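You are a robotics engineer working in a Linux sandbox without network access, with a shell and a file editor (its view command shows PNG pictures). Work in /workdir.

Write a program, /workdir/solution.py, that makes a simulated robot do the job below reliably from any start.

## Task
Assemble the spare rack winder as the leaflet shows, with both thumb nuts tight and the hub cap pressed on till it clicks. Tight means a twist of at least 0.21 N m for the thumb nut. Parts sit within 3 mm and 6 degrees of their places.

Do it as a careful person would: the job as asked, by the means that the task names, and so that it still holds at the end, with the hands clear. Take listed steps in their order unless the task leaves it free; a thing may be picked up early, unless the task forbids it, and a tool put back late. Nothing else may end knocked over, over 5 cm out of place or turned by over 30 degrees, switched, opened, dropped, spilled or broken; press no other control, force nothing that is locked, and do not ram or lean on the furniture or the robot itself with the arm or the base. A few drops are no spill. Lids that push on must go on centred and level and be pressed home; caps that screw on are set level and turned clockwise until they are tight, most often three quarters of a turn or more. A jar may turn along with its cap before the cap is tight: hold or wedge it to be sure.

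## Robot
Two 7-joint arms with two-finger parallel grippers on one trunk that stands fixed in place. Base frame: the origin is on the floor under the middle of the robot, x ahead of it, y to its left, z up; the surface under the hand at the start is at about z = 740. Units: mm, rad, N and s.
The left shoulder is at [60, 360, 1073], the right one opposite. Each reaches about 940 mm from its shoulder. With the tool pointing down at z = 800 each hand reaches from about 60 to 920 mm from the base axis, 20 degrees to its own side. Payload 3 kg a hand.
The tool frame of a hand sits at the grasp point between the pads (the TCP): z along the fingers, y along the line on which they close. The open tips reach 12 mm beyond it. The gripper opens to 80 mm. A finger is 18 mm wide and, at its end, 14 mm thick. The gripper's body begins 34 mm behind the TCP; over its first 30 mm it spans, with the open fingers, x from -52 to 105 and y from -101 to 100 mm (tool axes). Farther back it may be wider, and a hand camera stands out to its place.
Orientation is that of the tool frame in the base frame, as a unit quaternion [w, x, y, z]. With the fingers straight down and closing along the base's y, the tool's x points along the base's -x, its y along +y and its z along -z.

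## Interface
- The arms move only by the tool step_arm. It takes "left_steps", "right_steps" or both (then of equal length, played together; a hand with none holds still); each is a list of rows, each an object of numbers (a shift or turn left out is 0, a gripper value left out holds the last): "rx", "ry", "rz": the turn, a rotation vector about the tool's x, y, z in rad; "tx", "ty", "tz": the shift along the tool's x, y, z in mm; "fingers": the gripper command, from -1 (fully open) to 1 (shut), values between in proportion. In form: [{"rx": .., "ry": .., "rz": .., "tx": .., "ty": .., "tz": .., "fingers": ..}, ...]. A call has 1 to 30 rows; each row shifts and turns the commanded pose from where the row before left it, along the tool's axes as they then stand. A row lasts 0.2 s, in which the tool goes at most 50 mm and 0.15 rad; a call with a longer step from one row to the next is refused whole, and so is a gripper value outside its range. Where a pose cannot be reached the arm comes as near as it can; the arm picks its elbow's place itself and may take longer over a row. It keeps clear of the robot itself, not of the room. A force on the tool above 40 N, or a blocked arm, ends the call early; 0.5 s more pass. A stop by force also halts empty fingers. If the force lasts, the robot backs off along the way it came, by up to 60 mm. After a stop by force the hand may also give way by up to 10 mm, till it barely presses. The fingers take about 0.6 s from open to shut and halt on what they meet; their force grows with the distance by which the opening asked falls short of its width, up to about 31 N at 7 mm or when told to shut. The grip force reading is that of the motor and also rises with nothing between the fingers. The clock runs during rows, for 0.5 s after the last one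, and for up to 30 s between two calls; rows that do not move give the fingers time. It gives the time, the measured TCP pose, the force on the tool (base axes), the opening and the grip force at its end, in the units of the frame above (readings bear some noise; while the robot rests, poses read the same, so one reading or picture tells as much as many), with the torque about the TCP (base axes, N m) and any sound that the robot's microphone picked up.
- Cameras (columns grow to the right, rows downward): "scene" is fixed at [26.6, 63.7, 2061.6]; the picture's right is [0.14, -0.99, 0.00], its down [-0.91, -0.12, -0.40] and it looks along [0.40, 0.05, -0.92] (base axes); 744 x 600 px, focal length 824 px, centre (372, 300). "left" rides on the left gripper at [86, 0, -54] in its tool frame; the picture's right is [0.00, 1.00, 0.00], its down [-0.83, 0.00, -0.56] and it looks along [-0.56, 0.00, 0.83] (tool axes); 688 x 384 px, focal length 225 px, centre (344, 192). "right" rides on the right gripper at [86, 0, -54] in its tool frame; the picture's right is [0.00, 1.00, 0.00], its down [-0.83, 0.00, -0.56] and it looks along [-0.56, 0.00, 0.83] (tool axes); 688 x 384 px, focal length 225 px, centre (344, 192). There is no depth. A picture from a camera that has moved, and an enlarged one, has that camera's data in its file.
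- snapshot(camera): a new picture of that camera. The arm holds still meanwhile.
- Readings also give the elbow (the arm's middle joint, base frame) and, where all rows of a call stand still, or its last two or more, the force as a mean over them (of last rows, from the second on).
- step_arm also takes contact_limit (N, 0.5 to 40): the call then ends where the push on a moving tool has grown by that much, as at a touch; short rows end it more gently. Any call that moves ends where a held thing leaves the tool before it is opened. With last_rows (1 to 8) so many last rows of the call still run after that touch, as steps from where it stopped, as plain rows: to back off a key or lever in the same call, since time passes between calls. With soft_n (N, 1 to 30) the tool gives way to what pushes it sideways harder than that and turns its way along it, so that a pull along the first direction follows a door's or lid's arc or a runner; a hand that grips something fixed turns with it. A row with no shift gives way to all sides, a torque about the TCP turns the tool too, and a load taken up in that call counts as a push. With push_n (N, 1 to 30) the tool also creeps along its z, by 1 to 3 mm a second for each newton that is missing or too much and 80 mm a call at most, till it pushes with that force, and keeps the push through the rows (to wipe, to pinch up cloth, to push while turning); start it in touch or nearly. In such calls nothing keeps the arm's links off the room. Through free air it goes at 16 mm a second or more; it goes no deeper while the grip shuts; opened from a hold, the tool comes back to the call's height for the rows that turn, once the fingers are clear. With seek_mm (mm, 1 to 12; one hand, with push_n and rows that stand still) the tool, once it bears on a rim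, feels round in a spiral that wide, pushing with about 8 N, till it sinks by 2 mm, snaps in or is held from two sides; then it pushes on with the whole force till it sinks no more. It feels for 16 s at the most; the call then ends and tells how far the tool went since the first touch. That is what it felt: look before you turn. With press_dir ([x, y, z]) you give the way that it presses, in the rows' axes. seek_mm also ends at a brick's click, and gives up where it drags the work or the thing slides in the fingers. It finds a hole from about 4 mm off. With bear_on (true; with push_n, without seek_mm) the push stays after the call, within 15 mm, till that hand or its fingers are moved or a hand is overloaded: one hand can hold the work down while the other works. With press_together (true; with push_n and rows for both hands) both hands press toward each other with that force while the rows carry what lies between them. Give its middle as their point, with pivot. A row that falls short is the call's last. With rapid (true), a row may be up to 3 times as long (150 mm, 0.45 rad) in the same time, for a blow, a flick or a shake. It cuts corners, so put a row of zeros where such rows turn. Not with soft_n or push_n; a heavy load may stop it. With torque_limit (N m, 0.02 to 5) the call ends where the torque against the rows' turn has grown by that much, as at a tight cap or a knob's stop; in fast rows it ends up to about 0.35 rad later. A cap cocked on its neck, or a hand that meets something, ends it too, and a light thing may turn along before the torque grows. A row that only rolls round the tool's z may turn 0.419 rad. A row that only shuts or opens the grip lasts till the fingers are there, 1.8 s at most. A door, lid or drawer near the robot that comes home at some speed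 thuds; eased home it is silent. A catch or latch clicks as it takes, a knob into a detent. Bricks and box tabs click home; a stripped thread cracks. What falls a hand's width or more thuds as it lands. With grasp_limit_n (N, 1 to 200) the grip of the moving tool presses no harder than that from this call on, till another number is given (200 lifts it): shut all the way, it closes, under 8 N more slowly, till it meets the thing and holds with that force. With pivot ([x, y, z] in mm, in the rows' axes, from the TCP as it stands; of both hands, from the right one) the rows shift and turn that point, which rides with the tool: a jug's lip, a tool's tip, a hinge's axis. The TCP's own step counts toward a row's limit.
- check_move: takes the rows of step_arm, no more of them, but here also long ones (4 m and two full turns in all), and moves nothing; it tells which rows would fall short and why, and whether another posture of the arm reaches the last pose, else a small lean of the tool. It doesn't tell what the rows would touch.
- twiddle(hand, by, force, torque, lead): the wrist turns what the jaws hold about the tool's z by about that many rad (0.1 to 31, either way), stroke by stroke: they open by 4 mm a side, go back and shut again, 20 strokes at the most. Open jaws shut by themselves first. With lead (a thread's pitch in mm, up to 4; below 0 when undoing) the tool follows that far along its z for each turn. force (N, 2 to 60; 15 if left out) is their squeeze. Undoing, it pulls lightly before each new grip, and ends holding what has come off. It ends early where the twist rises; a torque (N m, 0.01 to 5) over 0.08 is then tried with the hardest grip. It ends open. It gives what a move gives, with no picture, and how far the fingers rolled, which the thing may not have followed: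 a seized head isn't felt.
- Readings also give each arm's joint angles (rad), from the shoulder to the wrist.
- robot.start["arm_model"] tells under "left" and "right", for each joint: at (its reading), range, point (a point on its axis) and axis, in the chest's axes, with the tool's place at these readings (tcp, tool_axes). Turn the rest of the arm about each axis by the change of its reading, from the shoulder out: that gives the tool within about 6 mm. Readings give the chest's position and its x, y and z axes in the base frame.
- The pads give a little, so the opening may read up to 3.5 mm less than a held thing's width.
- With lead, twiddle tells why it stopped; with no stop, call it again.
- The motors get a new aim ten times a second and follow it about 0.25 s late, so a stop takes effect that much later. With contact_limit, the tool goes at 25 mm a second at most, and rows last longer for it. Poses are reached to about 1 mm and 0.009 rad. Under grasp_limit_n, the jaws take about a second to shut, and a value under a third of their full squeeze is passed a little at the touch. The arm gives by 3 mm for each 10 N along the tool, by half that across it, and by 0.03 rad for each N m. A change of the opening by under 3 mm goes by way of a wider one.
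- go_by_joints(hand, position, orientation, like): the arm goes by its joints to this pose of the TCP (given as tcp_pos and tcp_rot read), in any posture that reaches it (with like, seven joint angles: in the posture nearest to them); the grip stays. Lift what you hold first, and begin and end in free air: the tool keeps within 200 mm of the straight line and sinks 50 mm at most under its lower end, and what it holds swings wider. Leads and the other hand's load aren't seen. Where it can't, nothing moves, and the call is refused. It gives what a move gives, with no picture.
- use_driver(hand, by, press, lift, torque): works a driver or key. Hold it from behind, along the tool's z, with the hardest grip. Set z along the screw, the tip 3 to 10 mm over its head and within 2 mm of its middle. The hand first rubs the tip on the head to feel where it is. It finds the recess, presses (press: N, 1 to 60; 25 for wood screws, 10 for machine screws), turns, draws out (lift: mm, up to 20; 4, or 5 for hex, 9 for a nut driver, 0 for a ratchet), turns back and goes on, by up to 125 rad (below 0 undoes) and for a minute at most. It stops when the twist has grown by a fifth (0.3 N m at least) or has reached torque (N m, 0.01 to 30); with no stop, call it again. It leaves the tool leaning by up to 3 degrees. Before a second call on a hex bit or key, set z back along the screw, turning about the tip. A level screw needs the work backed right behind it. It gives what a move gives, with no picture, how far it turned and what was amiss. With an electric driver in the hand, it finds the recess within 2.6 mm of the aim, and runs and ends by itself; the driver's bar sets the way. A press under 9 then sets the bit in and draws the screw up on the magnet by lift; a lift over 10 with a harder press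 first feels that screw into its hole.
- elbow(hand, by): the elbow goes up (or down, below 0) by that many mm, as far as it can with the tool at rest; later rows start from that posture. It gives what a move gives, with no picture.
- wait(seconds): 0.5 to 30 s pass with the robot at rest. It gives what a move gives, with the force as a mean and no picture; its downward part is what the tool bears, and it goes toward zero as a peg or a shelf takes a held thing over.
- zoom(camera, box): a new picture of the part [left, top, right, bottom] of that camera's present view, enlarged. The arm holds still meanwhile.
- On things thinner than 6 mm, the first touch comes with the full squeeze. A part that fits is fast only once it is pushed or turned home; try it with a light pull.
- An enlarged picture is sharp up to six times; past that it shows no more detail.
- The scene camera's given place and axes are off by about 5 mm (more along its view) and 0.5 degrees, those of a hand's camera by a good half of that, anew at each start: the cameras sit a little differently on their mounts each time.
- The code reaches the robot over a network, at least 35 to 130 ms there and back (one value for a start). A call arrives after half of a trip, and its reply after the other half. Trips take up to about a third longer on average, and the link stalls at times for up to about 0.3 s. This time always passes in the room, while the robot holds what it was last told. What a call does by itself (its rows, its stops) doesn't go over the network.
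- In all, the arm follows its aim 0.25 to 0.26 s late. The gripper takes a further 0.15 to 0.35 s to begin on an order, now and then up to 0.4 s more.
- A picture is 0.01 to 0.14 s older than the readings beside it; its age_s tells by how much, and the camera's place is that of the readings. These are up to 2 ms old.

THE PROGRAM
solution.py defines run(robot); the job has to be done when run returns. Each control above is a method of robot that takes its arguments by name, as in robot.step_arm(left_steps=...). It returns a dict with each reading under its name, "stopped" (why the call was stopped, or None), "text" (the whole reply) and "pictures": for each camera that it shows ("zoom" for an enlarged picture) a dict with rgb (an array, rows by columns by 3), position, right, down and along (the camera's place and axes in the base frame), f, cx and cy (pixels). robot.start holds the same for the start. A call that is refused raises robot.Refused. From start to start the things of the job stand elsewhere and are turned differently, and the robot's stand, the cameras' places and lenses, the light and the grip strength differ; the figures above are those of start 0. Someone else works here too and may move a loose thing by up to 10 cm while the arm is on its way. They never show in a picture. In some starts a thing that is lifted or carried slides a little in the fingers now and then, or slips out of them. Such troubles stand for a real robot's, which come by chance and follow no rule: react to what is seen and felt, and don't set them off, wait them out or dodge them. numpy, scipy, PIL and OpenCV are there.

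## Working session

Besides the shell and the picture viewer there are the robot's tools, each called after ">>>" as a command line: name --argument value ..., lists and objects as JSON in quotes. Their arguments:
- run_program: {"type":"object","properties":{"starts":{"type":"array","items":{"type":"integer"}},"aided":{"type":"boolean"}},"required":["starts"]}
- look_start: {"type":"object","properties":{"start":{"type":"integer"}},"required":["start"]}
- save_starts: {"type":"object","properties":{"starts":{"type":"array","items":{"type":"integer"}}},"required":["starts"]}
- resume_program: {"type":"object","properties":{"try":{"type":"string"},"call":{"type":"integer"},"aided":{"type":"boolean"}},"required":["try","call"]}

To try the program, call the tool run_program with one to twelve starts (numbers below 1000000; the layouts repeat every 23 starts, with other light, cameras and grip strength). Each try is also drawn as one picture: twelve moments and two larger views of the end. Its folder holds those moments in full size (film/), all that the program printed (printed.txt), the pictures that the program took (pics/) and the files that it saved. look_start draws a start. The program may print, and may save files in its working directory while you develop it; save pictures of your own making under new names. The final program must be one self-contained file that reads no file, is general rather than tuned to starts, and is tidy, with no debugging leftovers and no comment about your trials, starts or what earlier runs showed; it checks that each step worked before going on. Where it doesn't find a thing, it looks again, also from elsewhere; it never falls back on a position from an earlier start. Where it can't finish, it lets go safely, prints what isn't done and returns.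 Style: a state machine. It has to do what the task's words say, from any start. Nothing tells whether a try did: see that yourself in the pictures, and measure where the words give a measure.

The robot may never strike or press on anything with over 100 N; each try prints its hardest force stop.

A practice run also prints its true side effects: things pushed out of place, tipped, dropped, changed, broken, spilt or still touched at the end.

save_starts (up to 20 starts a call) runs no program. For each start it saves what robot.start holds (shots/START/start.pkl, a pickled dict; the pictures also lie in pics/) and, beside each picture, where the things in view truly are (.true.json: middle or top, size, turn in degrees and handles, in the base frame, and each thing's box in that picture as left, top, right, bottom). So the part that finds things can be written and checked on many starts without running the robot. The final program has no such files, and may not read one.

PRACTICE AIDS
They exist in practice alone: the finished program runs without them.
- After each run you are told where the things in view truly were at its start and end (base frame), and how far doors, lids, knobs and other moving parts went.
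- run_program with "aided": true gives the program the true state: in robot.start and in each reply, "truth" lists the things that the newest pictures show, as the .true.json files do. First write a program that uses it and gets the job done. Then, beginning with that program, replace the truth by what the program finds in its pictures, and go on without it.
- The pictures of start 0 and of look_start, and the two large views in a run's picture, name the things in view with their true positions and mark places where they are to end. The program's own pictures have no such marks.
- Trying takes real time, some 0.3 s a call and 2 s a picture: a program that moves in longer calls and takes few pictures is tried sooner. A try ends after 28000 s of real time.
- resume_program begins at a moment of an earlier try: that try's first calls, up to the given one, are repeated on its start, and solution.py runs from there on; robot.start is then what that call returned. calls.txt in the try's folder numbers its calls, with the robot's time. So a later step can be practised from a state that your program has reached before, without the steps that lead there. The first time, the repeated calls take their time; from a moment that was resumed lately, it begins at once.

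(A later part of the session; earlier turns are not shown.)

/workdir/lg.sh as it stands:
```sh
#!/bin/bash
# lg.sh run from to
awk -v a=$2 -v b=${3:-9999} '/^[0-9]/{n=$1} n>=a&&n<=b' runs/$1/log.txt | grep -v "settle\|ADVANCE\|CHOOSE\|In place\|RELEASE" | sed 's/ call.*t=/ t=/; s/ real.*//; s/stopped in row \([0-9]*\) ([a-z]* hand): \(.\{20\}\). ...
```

```bash
cd /workdir && W=150 ./lg.sh 024_start10 60 90 | grep -v "^ *plate\|found\|Not done"; echo; W=150 ./lg.sh 024_start20 62 102 | grep -v "^ *plate\|found\|Not done"; grep -B12 -A3 "did not go on" runs/024_start1/log.txt | cut -c1-150 | head -40
```

```text
60 PLAN [cover plate on the sleeves] t=522
 grasp right c17 lean0 op60 h0 [ 498. -110. 754.] tilt0 tw45 st429 
61 GRASP [cover plate on the sleeves] t=522
 loose p230 [-0.4 0.1] L1.09
62 CARRY [cover plate on the sleeves] t=539
 held p238 d [0.3 0.1 0.1] r [ 0.2 -0.2 0.1] L1.04 op43.4
 placing c6 [718. 20. 820.] tilt1 tw15 st675 part [718.3 20.2 806.9] t[ 0. -0.] y-89.9
63 ALIGN [cover plate on the sleeves] t=544
 held p241 d [-0.1 0.2 -0.1] r [-0. -0.3 -0.1] L0.91 op43.4
64 INSERT [cover plate on the sleeves] t=549
 at [ 0.4 0.1 80.8] t[0.7 0.1] y-0.1 F [ 0.4 1. -1.1]
65 ALIGN [cover plate on the sleeves] t=551
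 held p246 d [ 0. -0.1 0.1] r [-0. 0.1 0. ] L0.82 op43.4
66 INSERT [cover plate on the sleeves] t=551
 at [ 0.6 -0.9 67. ] t[0.5 0. ] y0.1 F [ 1.5 1.8 -1.2]
68 CHECK [cover plate on the sleeves] t=556
 mounted p253 [ 0. 0.2 56.9] t[0.2 0.2] y-0.2 L1.08
71 INSPECT [thumb nut to a free spot] t=566
 examine p258 thumb nut [696.8 66.3 748.7] t[ 0. -0.2] y173.6 off 1.6 L1.04
 examine p258 small gear [694.9 58.1 761.4] t95 y-169.5 off 6.7 L0.49
72 PLAN [thumb nut to a free spot] t=571
73 MAKE_ROOM [thumb nut to a free spot] t=571
 >> make_room: there is no way to take the thumb nut
74 RECOVER [thumb nut to a free spot] t=571
76 INSPECT [thumb nut to a free spot] t=596
 examine p266 thumb nut [697.3 66.1 748.2] t[-0.3 -0.2] y173.6 off 0.7 L1.02
 examine p266 small gear [693. 58.2 763.2] t97 y-167.3 off 7.5 L0.47
77 PLAN [thumb nut to a free spot] t=603
 grasp left c64 lean36 op43 h0 [693. 66. 764.] tilt36 tw-103 st542 [-25. -0.7 0. ]
78 GRASP [thumb nut to a free spot] t=603
 loose p270 [-0.8 -0.3] L0.80
79 CARRY [thumb nut to a free spot] t=632
 held p277 d [ 2.1 0.3 -0.6] r [ 0.3 2.2 -0. ] L0.88 op26.7
 placing c10 [567. -39. 757.] tilt36 tw-89 st504 part [571.3 -39. 740.3] t[-2. -0.3] y172.3
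80 SET_DOWN [thumb nut to a free spot] t=636
 held p280 d [-1.9 -0.1 0.4] r [ 0.2 -3. 0.2] L1.03 op26.7
 stop: r5 the force on the too [568. -37.9 758.4] [0.1 0. 0.7]
83 INSPECT [hub cap to a free spot] t=643
 examine p289 hub cap [701.8 -73.9 747.9] t[-1. -0.5] y115.2 off 0.6 L1.27
84 PLAN [hub cap to a free spot] t=658
 grasp right c54 lean-30 op37 h0 [700. -78. 764.] tilt30 tw5 st563 [-3.9 -9.2 0. ]
85 GRASP [hub cap to a free spot] t=658
 loose p292 [0.2 0.6] L1.13
86 CARRY [hub cap to a free spot] t=679
 held p299 d [ 0.6 0.2 -1.2] r [ 0.4 -1.5 0.2] L1.04 op20.1
 placing c8 [ 530. -142. 757.] tilt30 tw-2 st388 part [ 531.1 -138.8 740.3] t[-0.9 -1.4] y107.7
87 SET_DOWN [hub cap to a free spot] t=684
 held p302 d [0. 0. 0.] r [0. 0.4 0.3] L0.86 op20.1
 stop: r6 the force on the too [ 530.8 -142.4 757.1] [ 0.3 -0.2 0.1]
89 FINISH [] t=691

62 GRASP [cover plate on the sleeves] t=634
 loose p264 [0.2 0.4] L1.10
63 CARRY [cover plate on the sleeves] t=648
 held p269 d [-0.4 0.1 0.9] r [ 0.4 -0.2 -0.1] L1.04 op43.8
 placing c4 [618. -29. 820.] tilt0 tw-10 st595 part [618.4 -29.7 806.1] t[-0. -0.] y-90.2
64 ALIGN [cover plate on the sleeves] t=653
 held p272 d [-0.3 -0.1 0.1] r [ 0.2 -0.1 0.1] L1.03 op43.8
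65 INSERT [cover plate on the sleeves] t=659
 at [-0.6 -0.7 80.2] t[-0.4 -0.2] y-0.1 F [ 0.5 -2.4 -1.1]
66 ALIGN [cover plate on the sleeves] t=661
 held p279 d [ 0. 0. -0.] r [-0.1 0.1 -0. ] L0.95 op43.8
67 INSERT [cover plate on the sleeves] t=661
 at [-0.8 -0.7 65.7] t[-0.2 -0.3] y-0.1 F [ 0.4 -1.8 -0.8]
69 CHECK [cover plate on the sleeves] t=666
 mounted p285 [ 0. 0. 54.9] t[-0.1 0. ] y-0.2 L1.13
72 INSPECT [thumb nut to a free spot] t=668
 examine p290 thumb nut [639. -79.8 748.7] t[0.9 0.8] y-1.7 off 1.3 L1.01
 examine p290 small gear [649.8 -85.7 758.6] t88 y-130.8 off 4.6 L0.45
73 PLAN [thumb nut to a free spot] t=674
74 MAKE_ROOM [thumb nut to a free spot] t=674
 >> make_room: there is no way to take the thumb nut
75 RECOVER [thumb nut to a free spot] t=674
77 INSPECT [thumb nut to a free spot] t=696
 examine p298 thumb nut [639.1 -80.3 748.4] t[0.2 1.5] y-0.3 off 0.5 L1.01
 examine p298 small gear [639.8 -73.5 753.5] t60 y-48.1 off 3.3 L0.47
78 PLAN [thumb nut to a free spot] t=703
 grasp right c75 lean24 op43 h0 [642. -80. 768.] tilt24 tw-68 st649 [25. 0.1 -0. ]
79 GRASP [thumb nut to a free spot] t=716
 loose p302 [-0.4 -0.5] L0.76
80 CARRY [thumb nut to a free spot] t=734
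 held p310 d [ 0.7 0.3 -0.3] r [-0.7 -0.1 0.4] L0.92 op27.2
 placing c4 [434. 123. 758.] tilt24 tw-64 st617 part [431. 121. 740.] t[ 0. -0.4] y28.9
81 SET_DOWN [thumb nut to a free spot] t=740
 held p313 d [ 0.2 0. -0.1] r [-0.2 0.8 0.2] L1.00 op27.2
84 INSPECT [hub cap to a free spot] t=745
 examine p321 hub cap [779.8 83.4 749.6] t85 y92.4 off 2.4 L1.23
85 PLAN [hub cap to a free spot] t=758
86 MAKE_ROOM [hub cap to a free spot] t=758
 >> The hub cap is pushed to where it can be gripped.
87 INSPECT [hub cap to a free spot] t=784
 examine p332 hub cap [772.5 15.1 750. ] t84 y100.4 off 3.6 L1.24
88 PLAN [hub cap to a free spot] t=790
89 MAKE_ROOM [hub cap to a free spot] t=790
 >> The hub cap is pushed to where it can be gripped.
90 INSPECT [hub cap to a free spot] t=817
 examine p344 hub cap [755.2 5. 748.4] t62 y-122.8 off 8.2 L0.11
 >> The hub cap is not where it seemed to be.
91 SURVEY [hub cap to a free spot] t=824
93 INSPECT [hub cap to a free spot] t=863
 examine p374 hub cap [765.1 13. 749.5] t85 y80.2 off 2.4 L1.26
94 PLAN [hub cap to a free spot] t=884
95 MAKE_ROOM [hub cap to a free spot] t=884
 >> The hub cap is pushed to where it can be gripped.
 stop: r4 the force on the too [770.3 3.2 760.1] [-0.3 0.7 -0.4]
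96 INSPECT [hub cap to a free spot] t=917
 examine p389 hub cap [750.1 34. 755.9] t178 y177.6 off 9.9 L1.25
97 PLAN [hub cap to a free spot] t=934
 grasp left c85 lean-144 op37 h0 [746. 34. 756.] tilt36 tw-100 st605 
98 GRASP [hub cap to a free spot] t=934
 loose p393 [-0.1 0.3] L1.17
99 CARRY [hub cap to a free spot] t=959
 held p401 d [ 0.7 0. -0.2] r [ 0.2 -0.2 -0. ] L1.01 op20.0
 placing c119 [ 438. -119. 758.] tilt30 tw-90 st608 part [ 438.3 -119. 754.7] t114 y163.9
100 SET_DOWN [hub cap to a free spot] t=968
 held p405 d [-0.2 0. 0.2] r [-0.1 -0.4 0. ] L1.09 op20.0
 stop: r5 the force on the too [ 437.8 -116.7 757.8] [ 1.6 -0.7 1. ]
102 FINISH [] t=975
    held p177 d [ 0.  -0.1  0.1] r [-0.1  0.1  0. ] L0.75 op43.8 1.2s
    placing c7 [618.  23. 816.] tilt6 tw9 st603 part [617.9  20.2 803.3] t[0. 0.] y-89.9
48 ALIGN [cover plate on the sleeves] call 179 t=404 real 743
    held p180 d [-0.   0.1 -0. ] r [-0.1 -0.1 -0.1] L0.81 op43.8 1.1s
    plate p181 moved [ 0.2 -0.3] yaw -90.07 m0.77
    settle 0 [ 0.5 -0.1  0.2] 0.1
49 INSERT [cover plate on the sleeves] call 183 t=408 real 757
    stop: stopped in row 5 (right hand): the force on the tool changed by as much as was asked; the commanded pose now l [617.9  23.1 849. ] [ 0.4  0.
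    held p185 d [ 1.4  0.  -0.9] r [-0.1 15.2 -0.3] L0.87 op43.8 1.2s
    plate p186 moved [ 0.1 -0.4] yaw -90.02 m0.74
    held p188 d [ 0.2 -0.  -0.7] r [0.  3.3 0.1] L0.91 op43.8 1.3s
    plate p189 moved [-2.1  5.4] yaw -88.75 m0.53
  >> The cover plate did not go on.
    at [  7.1   6.8 110.8] t19 y1.3 F [ 0.3 -0.5 -1.5]
50 ALIGN [cover plate on the sleeves] call 190 t=432 real 834
    held p191 d [-0.  0. -0.] r [-0.  0. -0.] L0.93 op43.8 1.3s
--
    plate p195 moved [0.  0.4] yaw -89.72 m0.61
52 CARRY [cover plate on the sleeves] call 197 t=439 real 855
    held p198 d [ 0.  -0.1  0.1] r [ 0.7  0.1 -0. ] L0.86 op43.8 1.4s
    placing c15 [621.  11. 820.] tilt12 tw15 st565 part [621.1  10.9 808.5] t[0. 0.] y-89.7
53 ALIGN [cover plate on the sleeves] call 200 t=445 real 865
    held p201 d [ 0.   0.  -0.1] r [ 0.2 -0.1 -0. ] L0.74 op43.8 1.1s
    plate p202 moved [-0.  -0.2] yaw -89.72 m0.54
    settle 0 [ 0.6  0.  -0.5] 0.2
54 INSERT [cover plate on the sleeves] call 204 t=449 real 877
    stop: stopped in row 4 (right hand): the force on the tool changed by as much as was asked; the commanded pose now l [620.8  11.5 851.8] [-0.3  0.
    held p206 d [-4.1  0.   1.4] r [-0.5  7.7  0.2] L0.61 op43.8 1.0s
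    plate p207 moved [-0.1 -3. ] yaw -89.47 m0.23
  >> The cover plate did not go on.
    at [ -4.2  -0.3 113.8] t[-7.5  0.2] y0.2 F [-0.3 -0.9 -1.9]
55 ALIGN [cover plate on the sleeves] call 208 t=453 real 888
    held p209 d [ 0.  -0.1  0. ] r [-0.1 -0.   0.1] L0.59 op43.9 1.1s
```

```bash
cd /workdir && ls && wc -l src/*.py && cat hook_a.py
```

```text
c1.py
c10.py
c7.py
c8.py
cs.py
dev.py
ds.py
e.py
e21.py
e22.py
e23.py
ed.py
h1.py
h2.py
h3.py
h4.py
h5.py
h6.py
hk1.py
hnew.py
hook_a.py
hook_drop.py
hv.py
hv2.py
lg.sh
m1.py
mk.py
mont.py
n1.py
o1.txt
old
p1.py
p2.py
p3.py
p4.py
p5.py
pics
runs
s1.py
s2.py
s3.py
s4.py
s5.py
shots
solution.py
src
start0
t.py
t2.py
v
w1.py
w2.py
x1.py
z_dev.py
   212 src/a_geom.py
    55 src/b_parts.py
   264 src/c_view.py
   115 src/d_find.py
   257 src/e_kinds.py
   160 src/f_chart.py
   256 src/g_arm.py
   340 src/h_plan.py
    87 src/i_pose.py
   677 src/j_job.py
  2423 total
D.cap = 3000; D.script = None; D.spot = None; D.lie = 0; D.dragged = 0
_free = Bench.free_spots
Bench.free_spots = lambda b, arms: [apply(b.plate, D.spot)] if D.spot is not None else _free(b, arms)
_near = Job.movable_near
Job.movable_near = lambda job, p: [t for t in _near(job, p) if np.abs(apply(inverse(job.bench.plate), t.centre)[:2] / (105, 50)).max() > 1]
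_marks = by_its_marks
def by_its_marks(c, views):
    t = _marks(c, views)
    if D.lie: t.where = t.where @ about(COVER.centre, turn(EX, 180))
    return t
_contacts = contacts
def contacts(*a): return [c for c in _contacts(*a) if c[1] == 0 or D.dragged != 1]
def _sd(grasp, kind, spots, chart, old=set_downs):
    if D.spot is None: return old(grasp, kind, spots, chart)
    class C:
        def __getattr__(s, k): return getattr(chart, k)
        def overlap(s, p, m): return chart.overlap(p, 2)
    return old(grasp, kind, spots, C())
set_downs = _sd
def hook(job, state):
    b = job.bench
    if D.script is None and state is State.CHOOSE and job.surveyed:
        rng = np.random.default_rng(int(abs(job.link.robot.start["left_tcp_pos"][0] * 10)))
        P = [(95, -16), (-96, 8), (50, 20), (-45, -20), (2, 24), (-90, -28), (60, 27), (-40, 12)]
        i, j = rng.choice(len(P), 2, replace=False)
        while np.linalg.norm(np.subtract(P[i], P[j])) < 60: j = rng.choice(len(P))
        nut = min([t for t in b.loose if t.kind is K_NUT], key=lambda t: tilt_of(t.where[:3, 2])); cap = [t for t in b.loose if t.kind is K_CAP][0]
        e = [Errand(nut), Errand(cap), Errand(nut), Errand(cap)]
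        e[2].origin, e[3].origin = (apply(b.plate, P[k] + (15,)) for k in (i, j))
        D.script = {e[0]: P[i] + (8,), e[1]: P[j] + (8,)}; log("    SCRIPT", P[i], P[j])
        job.agenda = e[:2] + AGENDA[6:8] + [AGENDA[9]] + e[2:]
    if D.script is None or not job.agenda: return
    D.spot = D.script.get(job.step)
    if job.step is AGENDA[9]:
        if state is State.PLAN and D.dragged == 0: D.dragged = 1; return State.MAKE_ROOM
        if state is State.INSPECT and D.dragged == 1: D.dragged = 2; D.lie = 1
        if state is State.SET_DOWN: D.lie = 0
D.hook = hook
```

```bash
cd /workdir && cat src/e_kinds.py
```

```text
# --------------------------------------------------------------------------
# Recognition
# --------------------------------------------------------------------------

def resting(tilts, sides=(0,), step=30):
    """Rotations of a part that leans by the tilts toward some sides of its own, at all headings."""
    return [turn(EZ, yaw) @ turn(EY, tilt) @ turn(EZ, -side)
            for tilt in tilts for side in sides for yaw in np.arange(0, 360, step)]


class Kind:
    """A sort of part: its shape and colours, and groups of ways it may lie, likeliest first.

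    A toothed part also has a plain shape, for pictures too coarse to show its teeth.
    It is sought within a span (mm) of where its colours show, and a likeness above `sure` ends the search.
    Stood on the bare bench, a part may stoop by some degrees toward its own x.
    """

    def __init__(self, name, shape, colours, rests=None, reversible=False, teeth=0, plain=None, span=10, stoop=0,
                 sure=0.85):
        self.name, self.shape, self.colours, self.sure = name, shape, colours, sure
        _, width, height = np.ptp(shape.corners, axis=0)
        self.round, self.long, self.reversible = rests is None, span > 20, reversible
        self.flat = height < 0.6 * width
        self.teeth, self.plain, self.span, self.stoop = teeth, plain or shape, span, stoop
        overturned = [] if reversible else resting((120, 150)) + [turn(EY, 180)]
        self.rests = rests or [[np.eye(4)], resting((25, 55, 90)) + overturned]


METAL = (GREY, DARK)
K_PLATE = Kind("wall plate", PLATE, (STEEL, DARK), [resting([0], step=6)], span=30)
K_COVER = Kind("cover plate", COVER, METAL, [resting([0], step=6)], span=30)
K_CRANK = Kind("crank handle", CRANK, METAL, [resting([90], (90, -90), 10), resting([0, 16], step=10)],
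               span=50, stoop=16, sure=0.75)
K_LARGE = Kind("large gear", LARGE_GEAR, (GOLD,), teeth=44,
               plain=Shape([rod(34.3, 0, 8), rod(12, 8, 18)], bore(4.3, 18)))
K_DRUM = Kind("wire drum", DRUM, METAL, reversible=True)
K_RATCHET = Kind("ratchet wheel", RATCHET, METAL, teeth=12, plain=Shape([rod(14.7, 0, 10), rod(7.9, 10, 26)], bore(4.4, 26)))
K_SLEEVE = Kind("spacer sleeve", SLEEVE, METAL, reversible=True)
K_SMALL = Kind("small gear", SMALL_GEAR, (GOLD,), reversible=True, teeth=14, plain=Shape([rod(12.2, 0, 20)], bore(4.4, 20)))
K_NUT = Kind("thumb nut", NUT, (GOLD,), sure=1.1)
K_PAWL = Kind("pawl", PAWL, (RED,), [resting([0], step=20), resting([90], (80, -80, 180), 20) + resting([180, 150], step=20)])
K_CAP = Kind("hub cap", CAP, (BLUE, OTHER))
SEARCH_ORDER = [K_PLATE, K_COVER, K_LARGE, K_DRUM, K_PAWL, K_CAP, K_NUT, K_SMALL, K_RATCHET, K_SLEEVE, K_CRANK]


def colour_match(kind, where, views):
    """The share of the kind's colours inside its silhouette, less that in a band round it."""
    counts = np.zeros((2, 2))
    for view in views:
        label, mask = view.materials(), view.silhouette([(kind.plain, where)])
        x, y, w, h = cv2.boundingRect(mask)
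        band = int(np.clip(4 * view.scale(where[:3, 3]), 4, 24))
        crop = np.s_[max(y - band, 0):y + h + band, max(x - band, 0):x + w + band]
        label, mask = label[crop], mask[crop]
        near, far = (cv2.dilate(mask, np.ones((2 * r + 1,) * 2)) for r in (band // 3, band))
        for row, part in zip(counts, (mask > 0, far > near)):
            row += np.isin(label[part], kind.colours).sum(), (label[part] != UNSEEN).sum()
    inside, around = counts[:, 0] / (counts[:, 1] + 20)
    return inside - around


class Thing:
    """A part at a pose. Its likeness is about 0.4 by chance and above 1 for a clear sighting."""

    def __init__(self, kind, where, likeness=0.0, examined=False):
        self.kind, self.where, self.likeness, self.examined = kind, where, likeness, examined

    @property
    def centre(self):
        return apply(self.where, self.kind.shape.centre)

    @property
    def corners(self):
        return apply(self.where, self.kind.shape.corners)

    @property
    def body(self):
        return self.kind.plain, self.where

    def matches(self, other):
        """Whether two sightings of a kind are of much the same pose."""
        turned = angle_between(self.where[:3, 2], other.where[:3, 2])
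        if self.kind.reversible:
            turned = min(turned, 180 - turned)
        if not self.kind.round:
            turned = turn_between(self.where, other.where)
        return turned < 4 and np.linalg.norm(self.centre - other.centre) < 1.5

    def lies_in(self, mask):
        """Whether most of the thing's solids have their middles on a map's marked cells."""
        middles = [solid.corners.mean(0) for solid in self.kind.plain.solids]
        return mask[cells(apply(self.where, middles))].mean() > 0.5


def judge(kind, where, views):
    return Thing(kind, where, agreement(kind.plain, where, views) + 0.5 * colour_match(kind, where, views))


def likeliest(things):
    return max(things, key=lambda thing: thing.likeness)


def search(shape, rotations, spot, views, span, count):
    """The few poses of a shape near a spot on the bench that best match the edges there."""
    step = 2.5 if span < 20 else 5
    across = np.arange(-span, span + 1, step)
    shifts = lattice(across, across, np.arange(TABLE, BOARD_TOP + 10, 1.8 * step) - spot[2])
    found = []
    for rotation in rotations:
        centre, lowest = apply(rotation, shape.centre), apply(rotation, shape.corners)[:, 2].min()
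        start = shift(*(spot[:2] - centre[:2]), spot[2] - lowest) @ rotation
        found.append(best_shift(shape, start, views, shifts, 0.55 * step))
    return best_of(found, count)


def spots(kind, scan, taken):
    """Places where the kind's colours gather, densest first, and last those of anything else."""
    share = np.maximum(scan.share(kind.colours) ** 2, 0.25 * ~scan.bare) * ~taken * np.where(scan.fringe, 0.6, 1)
    size = np.ptp(kind.shape.corners, axis=0)
    blur = (0.2 * size[0] if size[0] > 150 else 0.3 * size[1]) / CELL
    density = cv2.GaussianBlur(share, (0, 0), blur)
    rows, columns = np.nonzero((density == ndimage.maximum_filter(density, int(3 * blur) | 1)) & (density > 0.15))
    found = []
    for k in np.argsort(-density[rows, columns]):
        spot = np.append(cell_middles(rows[k], columns[k]), scan.floor[rows[k], columns[k]])
        if all(np.linalg.norm(spot - other) > 1.3 * kind.span for other in found):
            found.append(spot)
    return found[:16]


def nearest_views(views, point, count):
    seeing = [view for view in views if view.shows(point + lattice((-12, 12), (-12, 12), [10]), 6).sum() >= 3]
    return sorted(seeing, key=lambda view: np.linalg.norm(view.eye - point))[:count]


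def best_fit(kind, starts, views):
    return likeliest(judge(kind, fit(kind.plain, start, views, (5, 4, 3, 2, 2, 1.5)), views) for start in starts)


def sightings(kind, rotations, scan, taken):
    """The best match of the kind at each of its spots. A long part is sought coarsely first."""
    for spot in spots(kind, scan, taken):
        views = nearest_views(scan.views, spot, 4)
        if len(views) >= 2:
            starts = search(kind.plain, rotations, spot, views[:3], kind.span, 2 if kind.round else 4)
            thing = best_fit(kind, starts, views)
            if kind.long and 0.42 < thing.likeness < kind.sure:
                spot = np.append(thing.centre[:2], spot[2])
                thing = best_fit(kind, [thing.where] + search(kind.plain, rotations, spot, views[:3], 12.5, 4), views)
            yield thing


def recognise(wanted, scan, taken, known):
    """Finds the wanted kinds (a list with repeats) outside the taken cells, first where they were known to lie."""
    wanted, found, doubtful = list(wanted), [], []

    def consider(thing, least):
        nonlocal taken
        if thing.likeness < least:
            doubtful.append(thing)
        elif thing.kind in wanted and not thing.lies_in(taken):
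            wanted.remove(thing.kind)
            found.append(thing)
            taken = taken | footprint(*thing.body, 5)

    for thing in known:
        views = nearest_views(scan.views, thing.centre - 5 * EZ, 4)
        if len(views) >= 2:
            seen = best_fit(thing.kind, [thing.where], views)
            if thing.examined and np.linalg.norm(seen.centre - thing.centre) < 3:
                consider(Thing(thing.kind, thing.where, seen.likeness, examined=True), 0.65)
            else:
                consider(seen, thing.kind.sure)
    for group in (0, 1):
        for kind in [kind for kind in SEARCH_ORDER if kind in wanted]:
            for thing in sightings(kind, kind.rests[group], scan, taken) if group < len(kind.rests) else ():
                consider(thing, kind.sure)
                if kind not in wanted:
                    break
    for thing in sorted(doubtful, key=lambda thing: -thing.likeness):
        consider(thing, 0.6)
    return found


def sharpen(kind, where, views, **limits):
    """Fits a nearly right pose closely, with the teeth in step where there are any."""
    if kind.teeth:
        spun = [where @ turn(EZ, a) for a in np.linspace(0, 360 / kind.teeth, 8, endpoint=False)]
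        if not limits:
            shifts = lattice(np.linspace(-1.5, 1.5, 5), np.linspace(-1.5, 1.5, 5), (-1.5, 0, 1.5))
            spun += best_of([best_shift(kind.shape, start, views, shifts, 0.5) for start in spun], 3)
        where = max(spun, key=lambda start: agreement(kind.shape, start, views, 2))
    return fit(kind.shape, where, views, (1.2, 1, 0.7, 0.5, 0.4), **limits)


def appraise(kind, where, views):
    """The thing with its likeness by the exact shape, for enlarged views."""
    return Thing(kind, where, agreement(kind.shape, where, views, 1.5) + 0.5 * colour_match(kind, where, views))


def evidence(kind, where, views):
    """Likeness with a bonus for a pose that accounts for more edges."""
    length = sum(trace(kind.shape, where, view)[3].sum() for view in views)
    return appraise(kind, where, views).likeness + 0.3 * np.log(length + 1)


def refine(kind, starts, views):
    """The best close fit from the starts, tried again from round it lest it has caught on a shadow."""
    def best(poses):
        return max((sharpen(kind, where, views) for where in poses), key=lambda where: evidence(kind, where, views))

    where = best(starts)
    nudges = np.vstack([np.eye(6)[2:5], -np.eye(6)[2:5]]) * [0, 0, 3.5, 0.09, 0.09, 0]
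    pivot = apply(where, kind.shape.centre)
    where = best([where] + [fit(kind.plain, moved(where, nudge, pivot), views, (2, 2, 1.5)) for nudge in nudges])
    return appraise(kind, where, views)


def swung(kind, where, views):
    """The best poses of a long part with one end left in place: the other may rest on something higher."""
    points, scored = kind.plain.sample, []
    for end in (points[points[:, 0] < points[:, 0].min() + 20], points[points[:, 0] > points[:, 0].max() - 20]):
        for axis, angle in itertools.product((EY, EZ), range(-60, 61, 5)):
            start = where @ about(end.mean(0), turn(axis, angle))
            scored.append(best_shift(kind.plain, start, views, lattice(*[(-2.5, 0, 2.5)] * 3), 1.5))
    return [fit(kind.plain, start, views, (4, 3, 3, 2, 2, 1.2)) for start in best_of(scored, 4)]


def by_its_marks(cover, views):
    """The cover with its arrows on the face where they show, or else on the face that is out of sight."""
    def shown(where):
        seeing = [view for view in views if len(trace(COVER_MARKS, where, view)[0]) > 30]
        return max((agreement(COVER_MARKS, where, [view], 1.5) for view in seeing), default=0.2)

    poses = [cover.where @ about(COVER.centre, turn(axis, angle)) for axis, angle in ((EX, 0), (EX, 180), (EZ, 180))]
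    return appraise(K_COVER, max(poses, key=shown), views)


def examine(kind, guess, floor, views):
    """The likeliest pose of the kind where close views show something like the guess."""
    spot = np.append(guess.centre[:2], floor)
    starts = [guess.where] if guess.kind is kind else []
    for rotations in kind.rests:
        starts += search(kind.plain, rotations, spot, views, 7.5, 5)
        if kind.teeth or kind.long:
            starts += search(kind.shape, rotations, spot, views, 25 if kind.long else 7.5, 3)
    things = [judge(kind, fit(kind.plain, where, views, (4, 3, 3, 2, 2, 1.2)), views) for where in starts]
    unlike = []
    for thing in sorted(things, key=lambda thing: -thing.likeness):
        if not any(thing.matches(other) for other in unlike):
            unlike.append(thing)
    starts = [thing.where for thing in unlike[:8 if kind.teeth or kind.long else 5]]
    if kind.long and unlike[0].likeness < 0.9:
        starts += swung(kind, starts[0], views)
    thing = refine(kind, starts, views)
    return by_its_marks(thing, views) if kind is K_COVER else thing
```

```bash
cd /workdir && cat src/j_job.py | sed -n 1,360p
```

```text
# --------------------------------------------------------------------------
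# The state machine
# --------------------------------------------------------------------------

State = Enum("State", "FIND_PLATE CALIBRATE SURVEY CHOOSE INSPECT PLAN MAKE_ROOM GRASP CARRY ALIGN INSERT PRESS "
                      "RELEASE SET_DOWN CHECK SCREW TIGHTEN ADJUST RELOCATE ADVANCE RECOVER LET_GO FINISH DONE")
LOOK_ALIKES = {K_NUT: (K_NUT, K_SMALL), K_SMALL: (K_SMALL, K_NUT)}
AIMED_TORQUE, TIGHT_TORQUE = 0.32, 0.25  # N m, with a margin over the 0.21 asked for
PRESS_FORCE = 28.0
STROKE = 124.0
PATIENCE = 150


class Job:
    """Each state is a method that does its work and returns the next state."""

    def __init__(self, robot):
        self.link = Link(robot)
        self.arms = [Arm(self.link, "left"), Arm(self.link, "right")]
        self.bench = Bench()
        self.agenda = list(AGENDA)
        self.done = set()       # steps that were seen to be right
        self.fastened = set()   # steps whose nut was felt tight, or whose cap was heard to click
        self.errands = []       # (step, kind) for each part that was moved for the sake of a step
        self.views = []         # views that are kept for the next state
        self.thing = self.grip = self.placing = self.way_out = self.trouble = None
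        self.holding = self.clamped = self.relocated = self.surveyed = False
        self.begin_step()

    def begin_step(self):
        self.visits = dict.fromkeys(State, 0)
        self.shunned, self.refuted, self.pushed = [], [], []
        self.gate, self.slipped = 0, False

    @property
    def step(self):
        return self.agenda[0]

    def run(self, state=State.FIND_PLATE):
        while state is not State.DONE:
            self.visits[state] += 1
            weary = sum(self.visits.values()) > PATIENCE or self.visits[State.SURVEY] > 10
            if weary and state not in (State.ADVANCE, State.FINISH):
                state = State.FINISH if self.visits[State.LET_GO] else State.LET_GO
                self.visits[State.LET_GO] += 1
            state = self.perform(state)
        for step in dict.fromkeys(AGENDA):
            if step not in self.done:
                print(f"Not done: {step}.")

    def perform(self, state):
        try:
            return getattr(self, state.name.lower())()
        except (Trouble, ArithmeticError, ValueError, IndexError, cv2.error) as trouble:
            print(f"{state.name.lower()}: {trouble}")
            self.trouble = trouble
            return State.DONE if state is State.FINISH else State.RECOVER

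    # Helpers

    def use(self, arm):
        """Makes an arm the working one, with the other out of its way."""
        for other in self.arms:
            if other is not arm:
                self.arm = other
                other.park(self.bench.chart())
        self.arm = arm
        if arm.is_wound() and not self.holding:
            arm.park(self.bench.chart())
            arm.unwind()
        return arm

    def arms_in_turn(self):
        for arm in sorted(self.arms, key=lambda arm: arm is not self.arm):
            yield self.use(arm)

    def handier_arm(self, point):
        return self.use(min(self.arms, key=lambda arm: max(arm.stretch(hand_down(point)), 660) - (arm is self.arm)))

    def snapshot_from(self, tool, held=()):
        """A whole picture from a pose, or from the nearest one that is safe and within reach."""
        arm, chart = self.arm, self.bench.chart()
        while arm.stretch(tool) > 690:
            tool = pose(20 * unit((arm.shoulder - tool[:3, 3]) * (1, 1, 0))) @ tool
        arm.travel(arm.above(tool, chart, FULLY_OPEN), chart, None if held else FULLY_OPEN)
        return arm.snapshot([(shape, arm.tool @ where) for shape, where in held])

    def view_of(self, body, margin, slant, earlier=(), others=(), apart=35):
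        """An enlarged view of a body from a good viewpoint."""
        (shape, where), chart = body, self.bench.chart()
        point = apply(where, shape.centre)
        radius = np.linalg.norm((apply(where, shape.corners) - point)[:, :2], axis=1).max() + 4
        self.arm.travel(self.arm.viewpoint(point, radius, chart, slant, earlier, apart), chart, FULLY_OPEN)
        return self.arm.look(shape, where, margin, others)

    def watch_plate(self, others=()):
        """Brings the wall plate's pose up to date. Tells whether it was seen, now or just before from elsewhere."""
        view = self.arm.look(PLATE, self.bench.plate, 8, self.bench.bodies()[1:] + list(others))
        where, match = follow_plate(self.bench.plate, [view])
        seen = match > 0.3 and not is_hidden(PLATE, where, view)
        if seen:
            self.bench.plate = where
        known, self.relocated = seen or self.relocated, False
        return known

    def watch_held(self):
        """Brings the held part's pose in the hand up to date."""
        arm, kind = self.arm, self.step.kind
        if abs(arm.opening - self.grip.hold.width + 1) > 5:
            raise Trouble(f"the {kind.name} is no longer in the fingers")
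        view = arm.look(kind.shape, arm.tool @ self.grip.held, 25 if kind is K_CRANK else 12)
        self.thing = follow_held(kind, self.grip, view)
        self.carry_as(inverse(arm.tool) @ self.thing.where)

    def carry_as(self, held):
        self.grip = self.grip._replace(held=held)
        self.arm.load = apply(held, self.step.kind.shape.sample)

    def come_down(self, tool, limit):
        """Comes down to a pose from straight above; tells whether it got there without a touch of so many newtons."""
        arm = self.arm
        arm.settle(raised(tool, arm.tool[2, 3] - tool[2, 3]))
        arm.lower(arm.tool[2, 3] - tool[2, 3], limit)
        return arm.tool[2, 3] <= tool[2, 3] + 3

    def close_on(self, tool, grasp):
        """Comes down on a part, or beside it and slides in, and grips it; tells whether it is held as it should be."""
        arm, opening = self.arm, self.arm.opening
        self.clamped = True
        if not self.come_down(pose(grasp.entry) @ tool, 6):
            return False
        self.way_out = arm.tool if grasp.entry.any() else None
        if grasp.entry.any() and arm.go(pose(-grasp.entry) @ arm.tool, stride=4, contact_limit=5):
            return False
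        arm.grip(0)
        if -5 < arm.opening - grasp.hold.width < 3:
            return True
        arm.grip(opening)
        return False

    def slide_out(self):
        """Goes back the way that the hand slid in, if it did."""
        way_out, self.way_out = self.way_out, None
        if way_out is not None:
            self.arm.go(raised(self.arm.tool, 1.5 * self.holding))
            self.arm.go(raised(way_out, 1.5 * self.holding), stride=4, contact_limit=10)

    def withdraw(self, opening):
        """Opens the fingers and takes the hand clear of everything: back from the part if it leans, then up."""
        arm, chart = self.arm, self.bench.chart()
        if arm.opening < opening - 2:
            arm.grip(opening)
        self.slide_out()
        if self.clamped and tilt_of(-arm.tool[:3, 2]) > 28:
            back = arm.tool @ shift(z=-22)
            arm.go(raised(back, max(chart.under_hand(arm, back, TIGHT), 0)), stride=8)
        arm.load, self.holding, self.clamped = np.zeros((0, 3)), False, False
        arm.rise(arm.above(arm.tool, chart, opening, 20)[2, 3] - arm.tool[2, 3])

    def way(self, start, tool, opening, chart):
        """The poses on the way from a start over the bench and down to a tool pose."""
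        return self.arm.route(start, tool, chart, opening) + [tool]

    def run_errand(self, thing):
        """Puts the moving of a loose thing ahead of the present step."""
        print(f"The {thing.kind.name} is moved to a free spot first.")
        self.errands.append((self.step, thing.kind))
        self.agenda.insert(0, Errand(thing))
        self.begin_step()
        return State.CHOOSE

    def movable_near(self, point):
        """The loose things near a point that may yet be moved for the sake of the present step."""
        if isinstance(self.step, Errand):
            return []
        return [thing for thing in self.bench.neighbours(point, 140)
                if thing is not self.thing and (self.step, thing.kind) not in self.errands]

    # Getting to know the bench

    def find_plate(self):
        """Looks down on the middle of the bench with both hands, from other places each time."""
        offset = 45 * turn(EZ, 140 * self.visits[State.FIND_PLATE])[:3, 0] * (self.visits[State.FIND_PLATE] > 1)
        self.bench.plate, self.views = None, []
        for arm in self.arms_in_turn():
            views = [self.snapshot_from(hand_down(offset + (560, y * arm.side, 960))) for y in (270, 90)]
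            arm.camera.learn_wood(views)
            self.views += views
        scan = Scan(self.views)
        plates = [plate for plate in sightings(K_PLATE, K_PLATE.rests[0], scan, out_of_reach()) if plate.likeness > 0.5]
        if not plates:
            return State.FIND_PLATE
        self.bench.plate = lying_flat(likeliest(plates).where)
        self.bench.adopt(scan)
        return State.CALIBRATE

    def calibrate(self):
        """Fits both cameras' mounts on the wall plate, trying it both ways round."""
        plate, cameras = self.bench.plate, [arm.camera for arm in self.arms]
        views = [view for view in self.views if view.shows(apply(plate, PLATE.sample)).mean() > 0.6]
        for _ in self.arms_in_turn():
            own = []
            for _ in range(3):
                own.append(self.view_of((PLATE, plate), 15, 38, own, apart=42))
            views += own
        given, results = [camera.mount for camera in cameras], []
        for half_turn in (0, 180):
            where = calibrate(PLATE, plate @ turn(EZ, half_turn), views, (10, 10, 8, 8, 6, 6, 4, 4, 3, 2, 1.5, 1, 1, 0.7))
            matches = [agreement(PLATE, where, [view]) for view in views]
            results.append((np.mean(matches), min(matches), where, [camera.mount for camera in cameras]))
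            for camera, mount in zip(cameras, given):
                camera.mount = mount
        mean, worst, self.bench.plate, mounts = max(results, key=by_cost)
        self.views = []
        if mean < 0.45 or worst < 0.25:
            return State.FIND_PLATE
        for camera, mount in zip(cameras, mounts):
            camera.mount, camera.calibrated = mount, True
        return State.SURVEY

    def survey(self):
        """Sweeps the bench with both cameras and recognises the parts that are still needed."""
        bench, again = self.bench, self.visits[State.SURVEY] - 1
        x, y = bench.plate[:2, 3] + (15, 50) * turn(EZ, 140 * again)[:2, 0] * (again > 0)
        near = [hand_down((min(x - 110, 520), y, 945), pitch=25)] * 3
        far = [hand_down((x + 50, y, 935))] * 3
        views = []
        for arm in self.arms_in_turn():
            own = [self.snapshot_from(shift(y=arm.side * out) @ tool)
                   for tool, out in zip(far + near, (110, 340, 560, 560, 340, 110))]
            arm.camera.learn_wood(own)
            views += own
        for view in views:
            view.blockers += bench.winder()[1:]
        scan, wanted = Scan(views), [step.kind for step in set(AGENDA) - set(bench.mounted)]
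        taken = scan.furniture & ~footprint(PLATE, bench.plate, 30) | out_of_reach()
        for shape, where in bench.winder()[1:] * (again % 2 == 0) + [thing.body for thing in self.refuted]:
            taken |= footprint(shape, where)
        self.refuted = self.refuted[-2:] * (again % 3 != 2)
        bench.loose = recognise(wanted, scan, taken, bench.loose)
        bench.adopt(scan)
        self.surveyed = len(bench.loose) == len(wanted) or again > 0
        return State.CHOOSE

    def relocate(self):
        """Looks for the wall plate from higher up and from both sides, since it does not show where it was."""
        bench, arm, views = self.bench, self.arm, []
        arm.rise(TABLE + 200 - arm.tool[2, 3])
        middle = arm.tool if self.holding else hand_down(bench.plate[:3, 3] + (-90, 0, 220))
        for sideways in (-70, 70):
            tool = pose(sideways * unit(middle[:3, 1] * (1, 1, 0))) @ middle
            held = [(self.step.kind.plain, self.grip.held)] if self.holding else []
            views.append(self.snapshot_from(tool, held))
        where, _ = follow_plate(bench.plate, views, span=120)
        for view in views:
            view.blockers += [(step.kind.plain, where @ place) for step, place in bench.mounted.items()]
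        where, match = follow_plate(where, views)
        if match < 0.3 and self.visits[State.RELOCATE] % 3:
            return State.RELOCATE
        if match < 0.3:
            raise Trouble("the wall plate does not show")
        bench.plate, self.relocated = where, True
        bench.clear(PLATE, where, 10)
        return State.CARRY if self.holding else State.CHOOSE

    # Fetching a part

    def choose(self):
        """Picks the part for the step, after moving away any other that it would put out of reach."""
        bench, step = self.bench, self.step
        if step in bench.mounted:
            return State.CHECK
        things = [thing for thing in bench.loose if thing.kind is step.kind]
        things = things or [thing for thing in bench.loose
                            if thing.kind in LOOK_ALIKES.get(step.kind, ()) and not thing.examined]
        if not (things and self.surveyed):
            return State.SURVEY
        self.thing = max(things, key=lambda thing: step.preference(bench.plate, thing))
        for body in step.bodies(bench.plate):
            for thing in self.movable_near(apply(body[1], body[0].centre)):
                level = straightened(thing, 15)
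                later = hardship(self.arms, level, bench, [thing, self.thing], [body])
                harder = later > 100 and hardship(self.arms, level, bench, [thing]) < min(later - 40, 200)
                if harder or is_under(thing, [body]):
                    return self.run_errand(thing)
        return State.INSPECT

    def inspect(self):
        """Looks closely at the chosen thing from two sides, or from three when in doubt."""
        bench, thing, guess, views = self.bench, self.thing, self.thing, []
        self.handier_arm(thing.centre)
        for slant in (20, 45, 35):
            views.append(self.view_of(guess.body, 30 if thing.kind.long else 16, slant, views, bench.screens(thing)))
            if len(views) > 1:
                seen = likeliest(examine(kind, guess, bench.floor[cells(guess.centre)], views)
                                 for kind in LOOK_ALIKES.get(thing.kind, [thing.kind]))
                if not 0.35 < seen.likeness < 0.7:
                    break
                guess = seen if seen.likeness > 0.45 else thing
        bench.loose.remove(thing)
        if seen.likeness < 0.5:
            print(f"The {thing.kind.name} is not where it seemed to be.")
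            self.refuted.append(thing)
            return State.SURVEY
        self.thing = straightened(seen, 6)
        if seen.kind is self.step.kind and self.step.offset(bench.plate, self.thing.where) < 3:
            bench.mounted[self.step] = inverse(bench.plate) @ self.thing.where
            return State.CHECK
        bench.loose.append(self.thing)
        bench.clear(*self.thing.body, 10)
        return State.PLAN if seen.kind is self.step.kind else State.CHOOSE

    def plan(self):
        """Finds the cheapest grasp and placing that the robot says it can reach."""
        bench, thing, options, failed = self.bench, self.thing, [], []
        if len(self.shunned) >= 3:
            return State.MAKE_ROOM
        chart = bench.chart()
        if not is_under(thing, bench.winder()[1:]):
            options = grasps(self.arms, thing, chart, bench.chart(without=[thing]), self.shunned)
        options = sorted((grasp._replace(cost=grasp.cost + 5 * (grasp.arm is not self.arm))
                          for grasp in options or sliding_grasps(self.arms, thing, bench, self.shunned)), key=by_cost)
        for _, grasp, placing in plans(options, self.step, bench, self.arms) if options else ():
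            if len(failed) > 15:
                break
            if any(arm is grasp.arm and max(turn_between(a, grasp.tool), turn_between(b, placing.tool)) < 25
                   for arm, a, b in failed):
                continue
            arm = self.use(grasp.arm)
            if arm.can_follow(self.way(arm.tool, grasp.tool, grasp.opening, chart)
                              + self.way(grasp.tool, placing.tool, grasp.opening, chart)):
                self.grip, thing.where = grasp, grasp.tool @ grasp.held
                return State.GRASP
            failed.append((arm, grasp.tool, placing.tool))
        return State.MAKE_ROOM

    def make_room(self):
        """For a part that can't be gripped: moves a loose neighbour away, or else pushes it with the shut fingers."""
        bench, thing, chart = self.bench, self.thing, self.bench.chart()
        self.shunned = []
        now = min(hardship(self.arms, thing, bench, [thing]), 200)
        for other in self.movable_near(thing.centre):
            if (hardship(self.arms, thing, bench, [thing, other]) < now - 40
                    and hardship(self.arms, straightened(other, 15), bench, [other]) < 150):
                return self.run_errand(other)
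        for nudge in nudges(self.arms, thing, bench, self.pushed)[:8]:
            arm = self.use(nudge.arm)
            if arm.can_follow(self.way(arm.tool, nudge.tool, 0, chart) + [pose(nudge.way) @ nudge.tool]):
                break
        else:
            bench.clear(*thing.body, 25)
            raise Stuck(f"there is no way to take the {thing.kind.name}")
        print(f"The {thing.kind.name} is pushed to where it can be gripped.")
        direction = unit(nudge.way)
        self.pushed.append(direction)
        arm.travel(arm.above(nudge.tool, chart, 0, 25), chart, 0)
        if self.come_down(nudge.tool, 4):
            if nudge.gap:
                arm.go(pose(nudge.way) @ arm.tool, stride=5, contact_limit=6)
```

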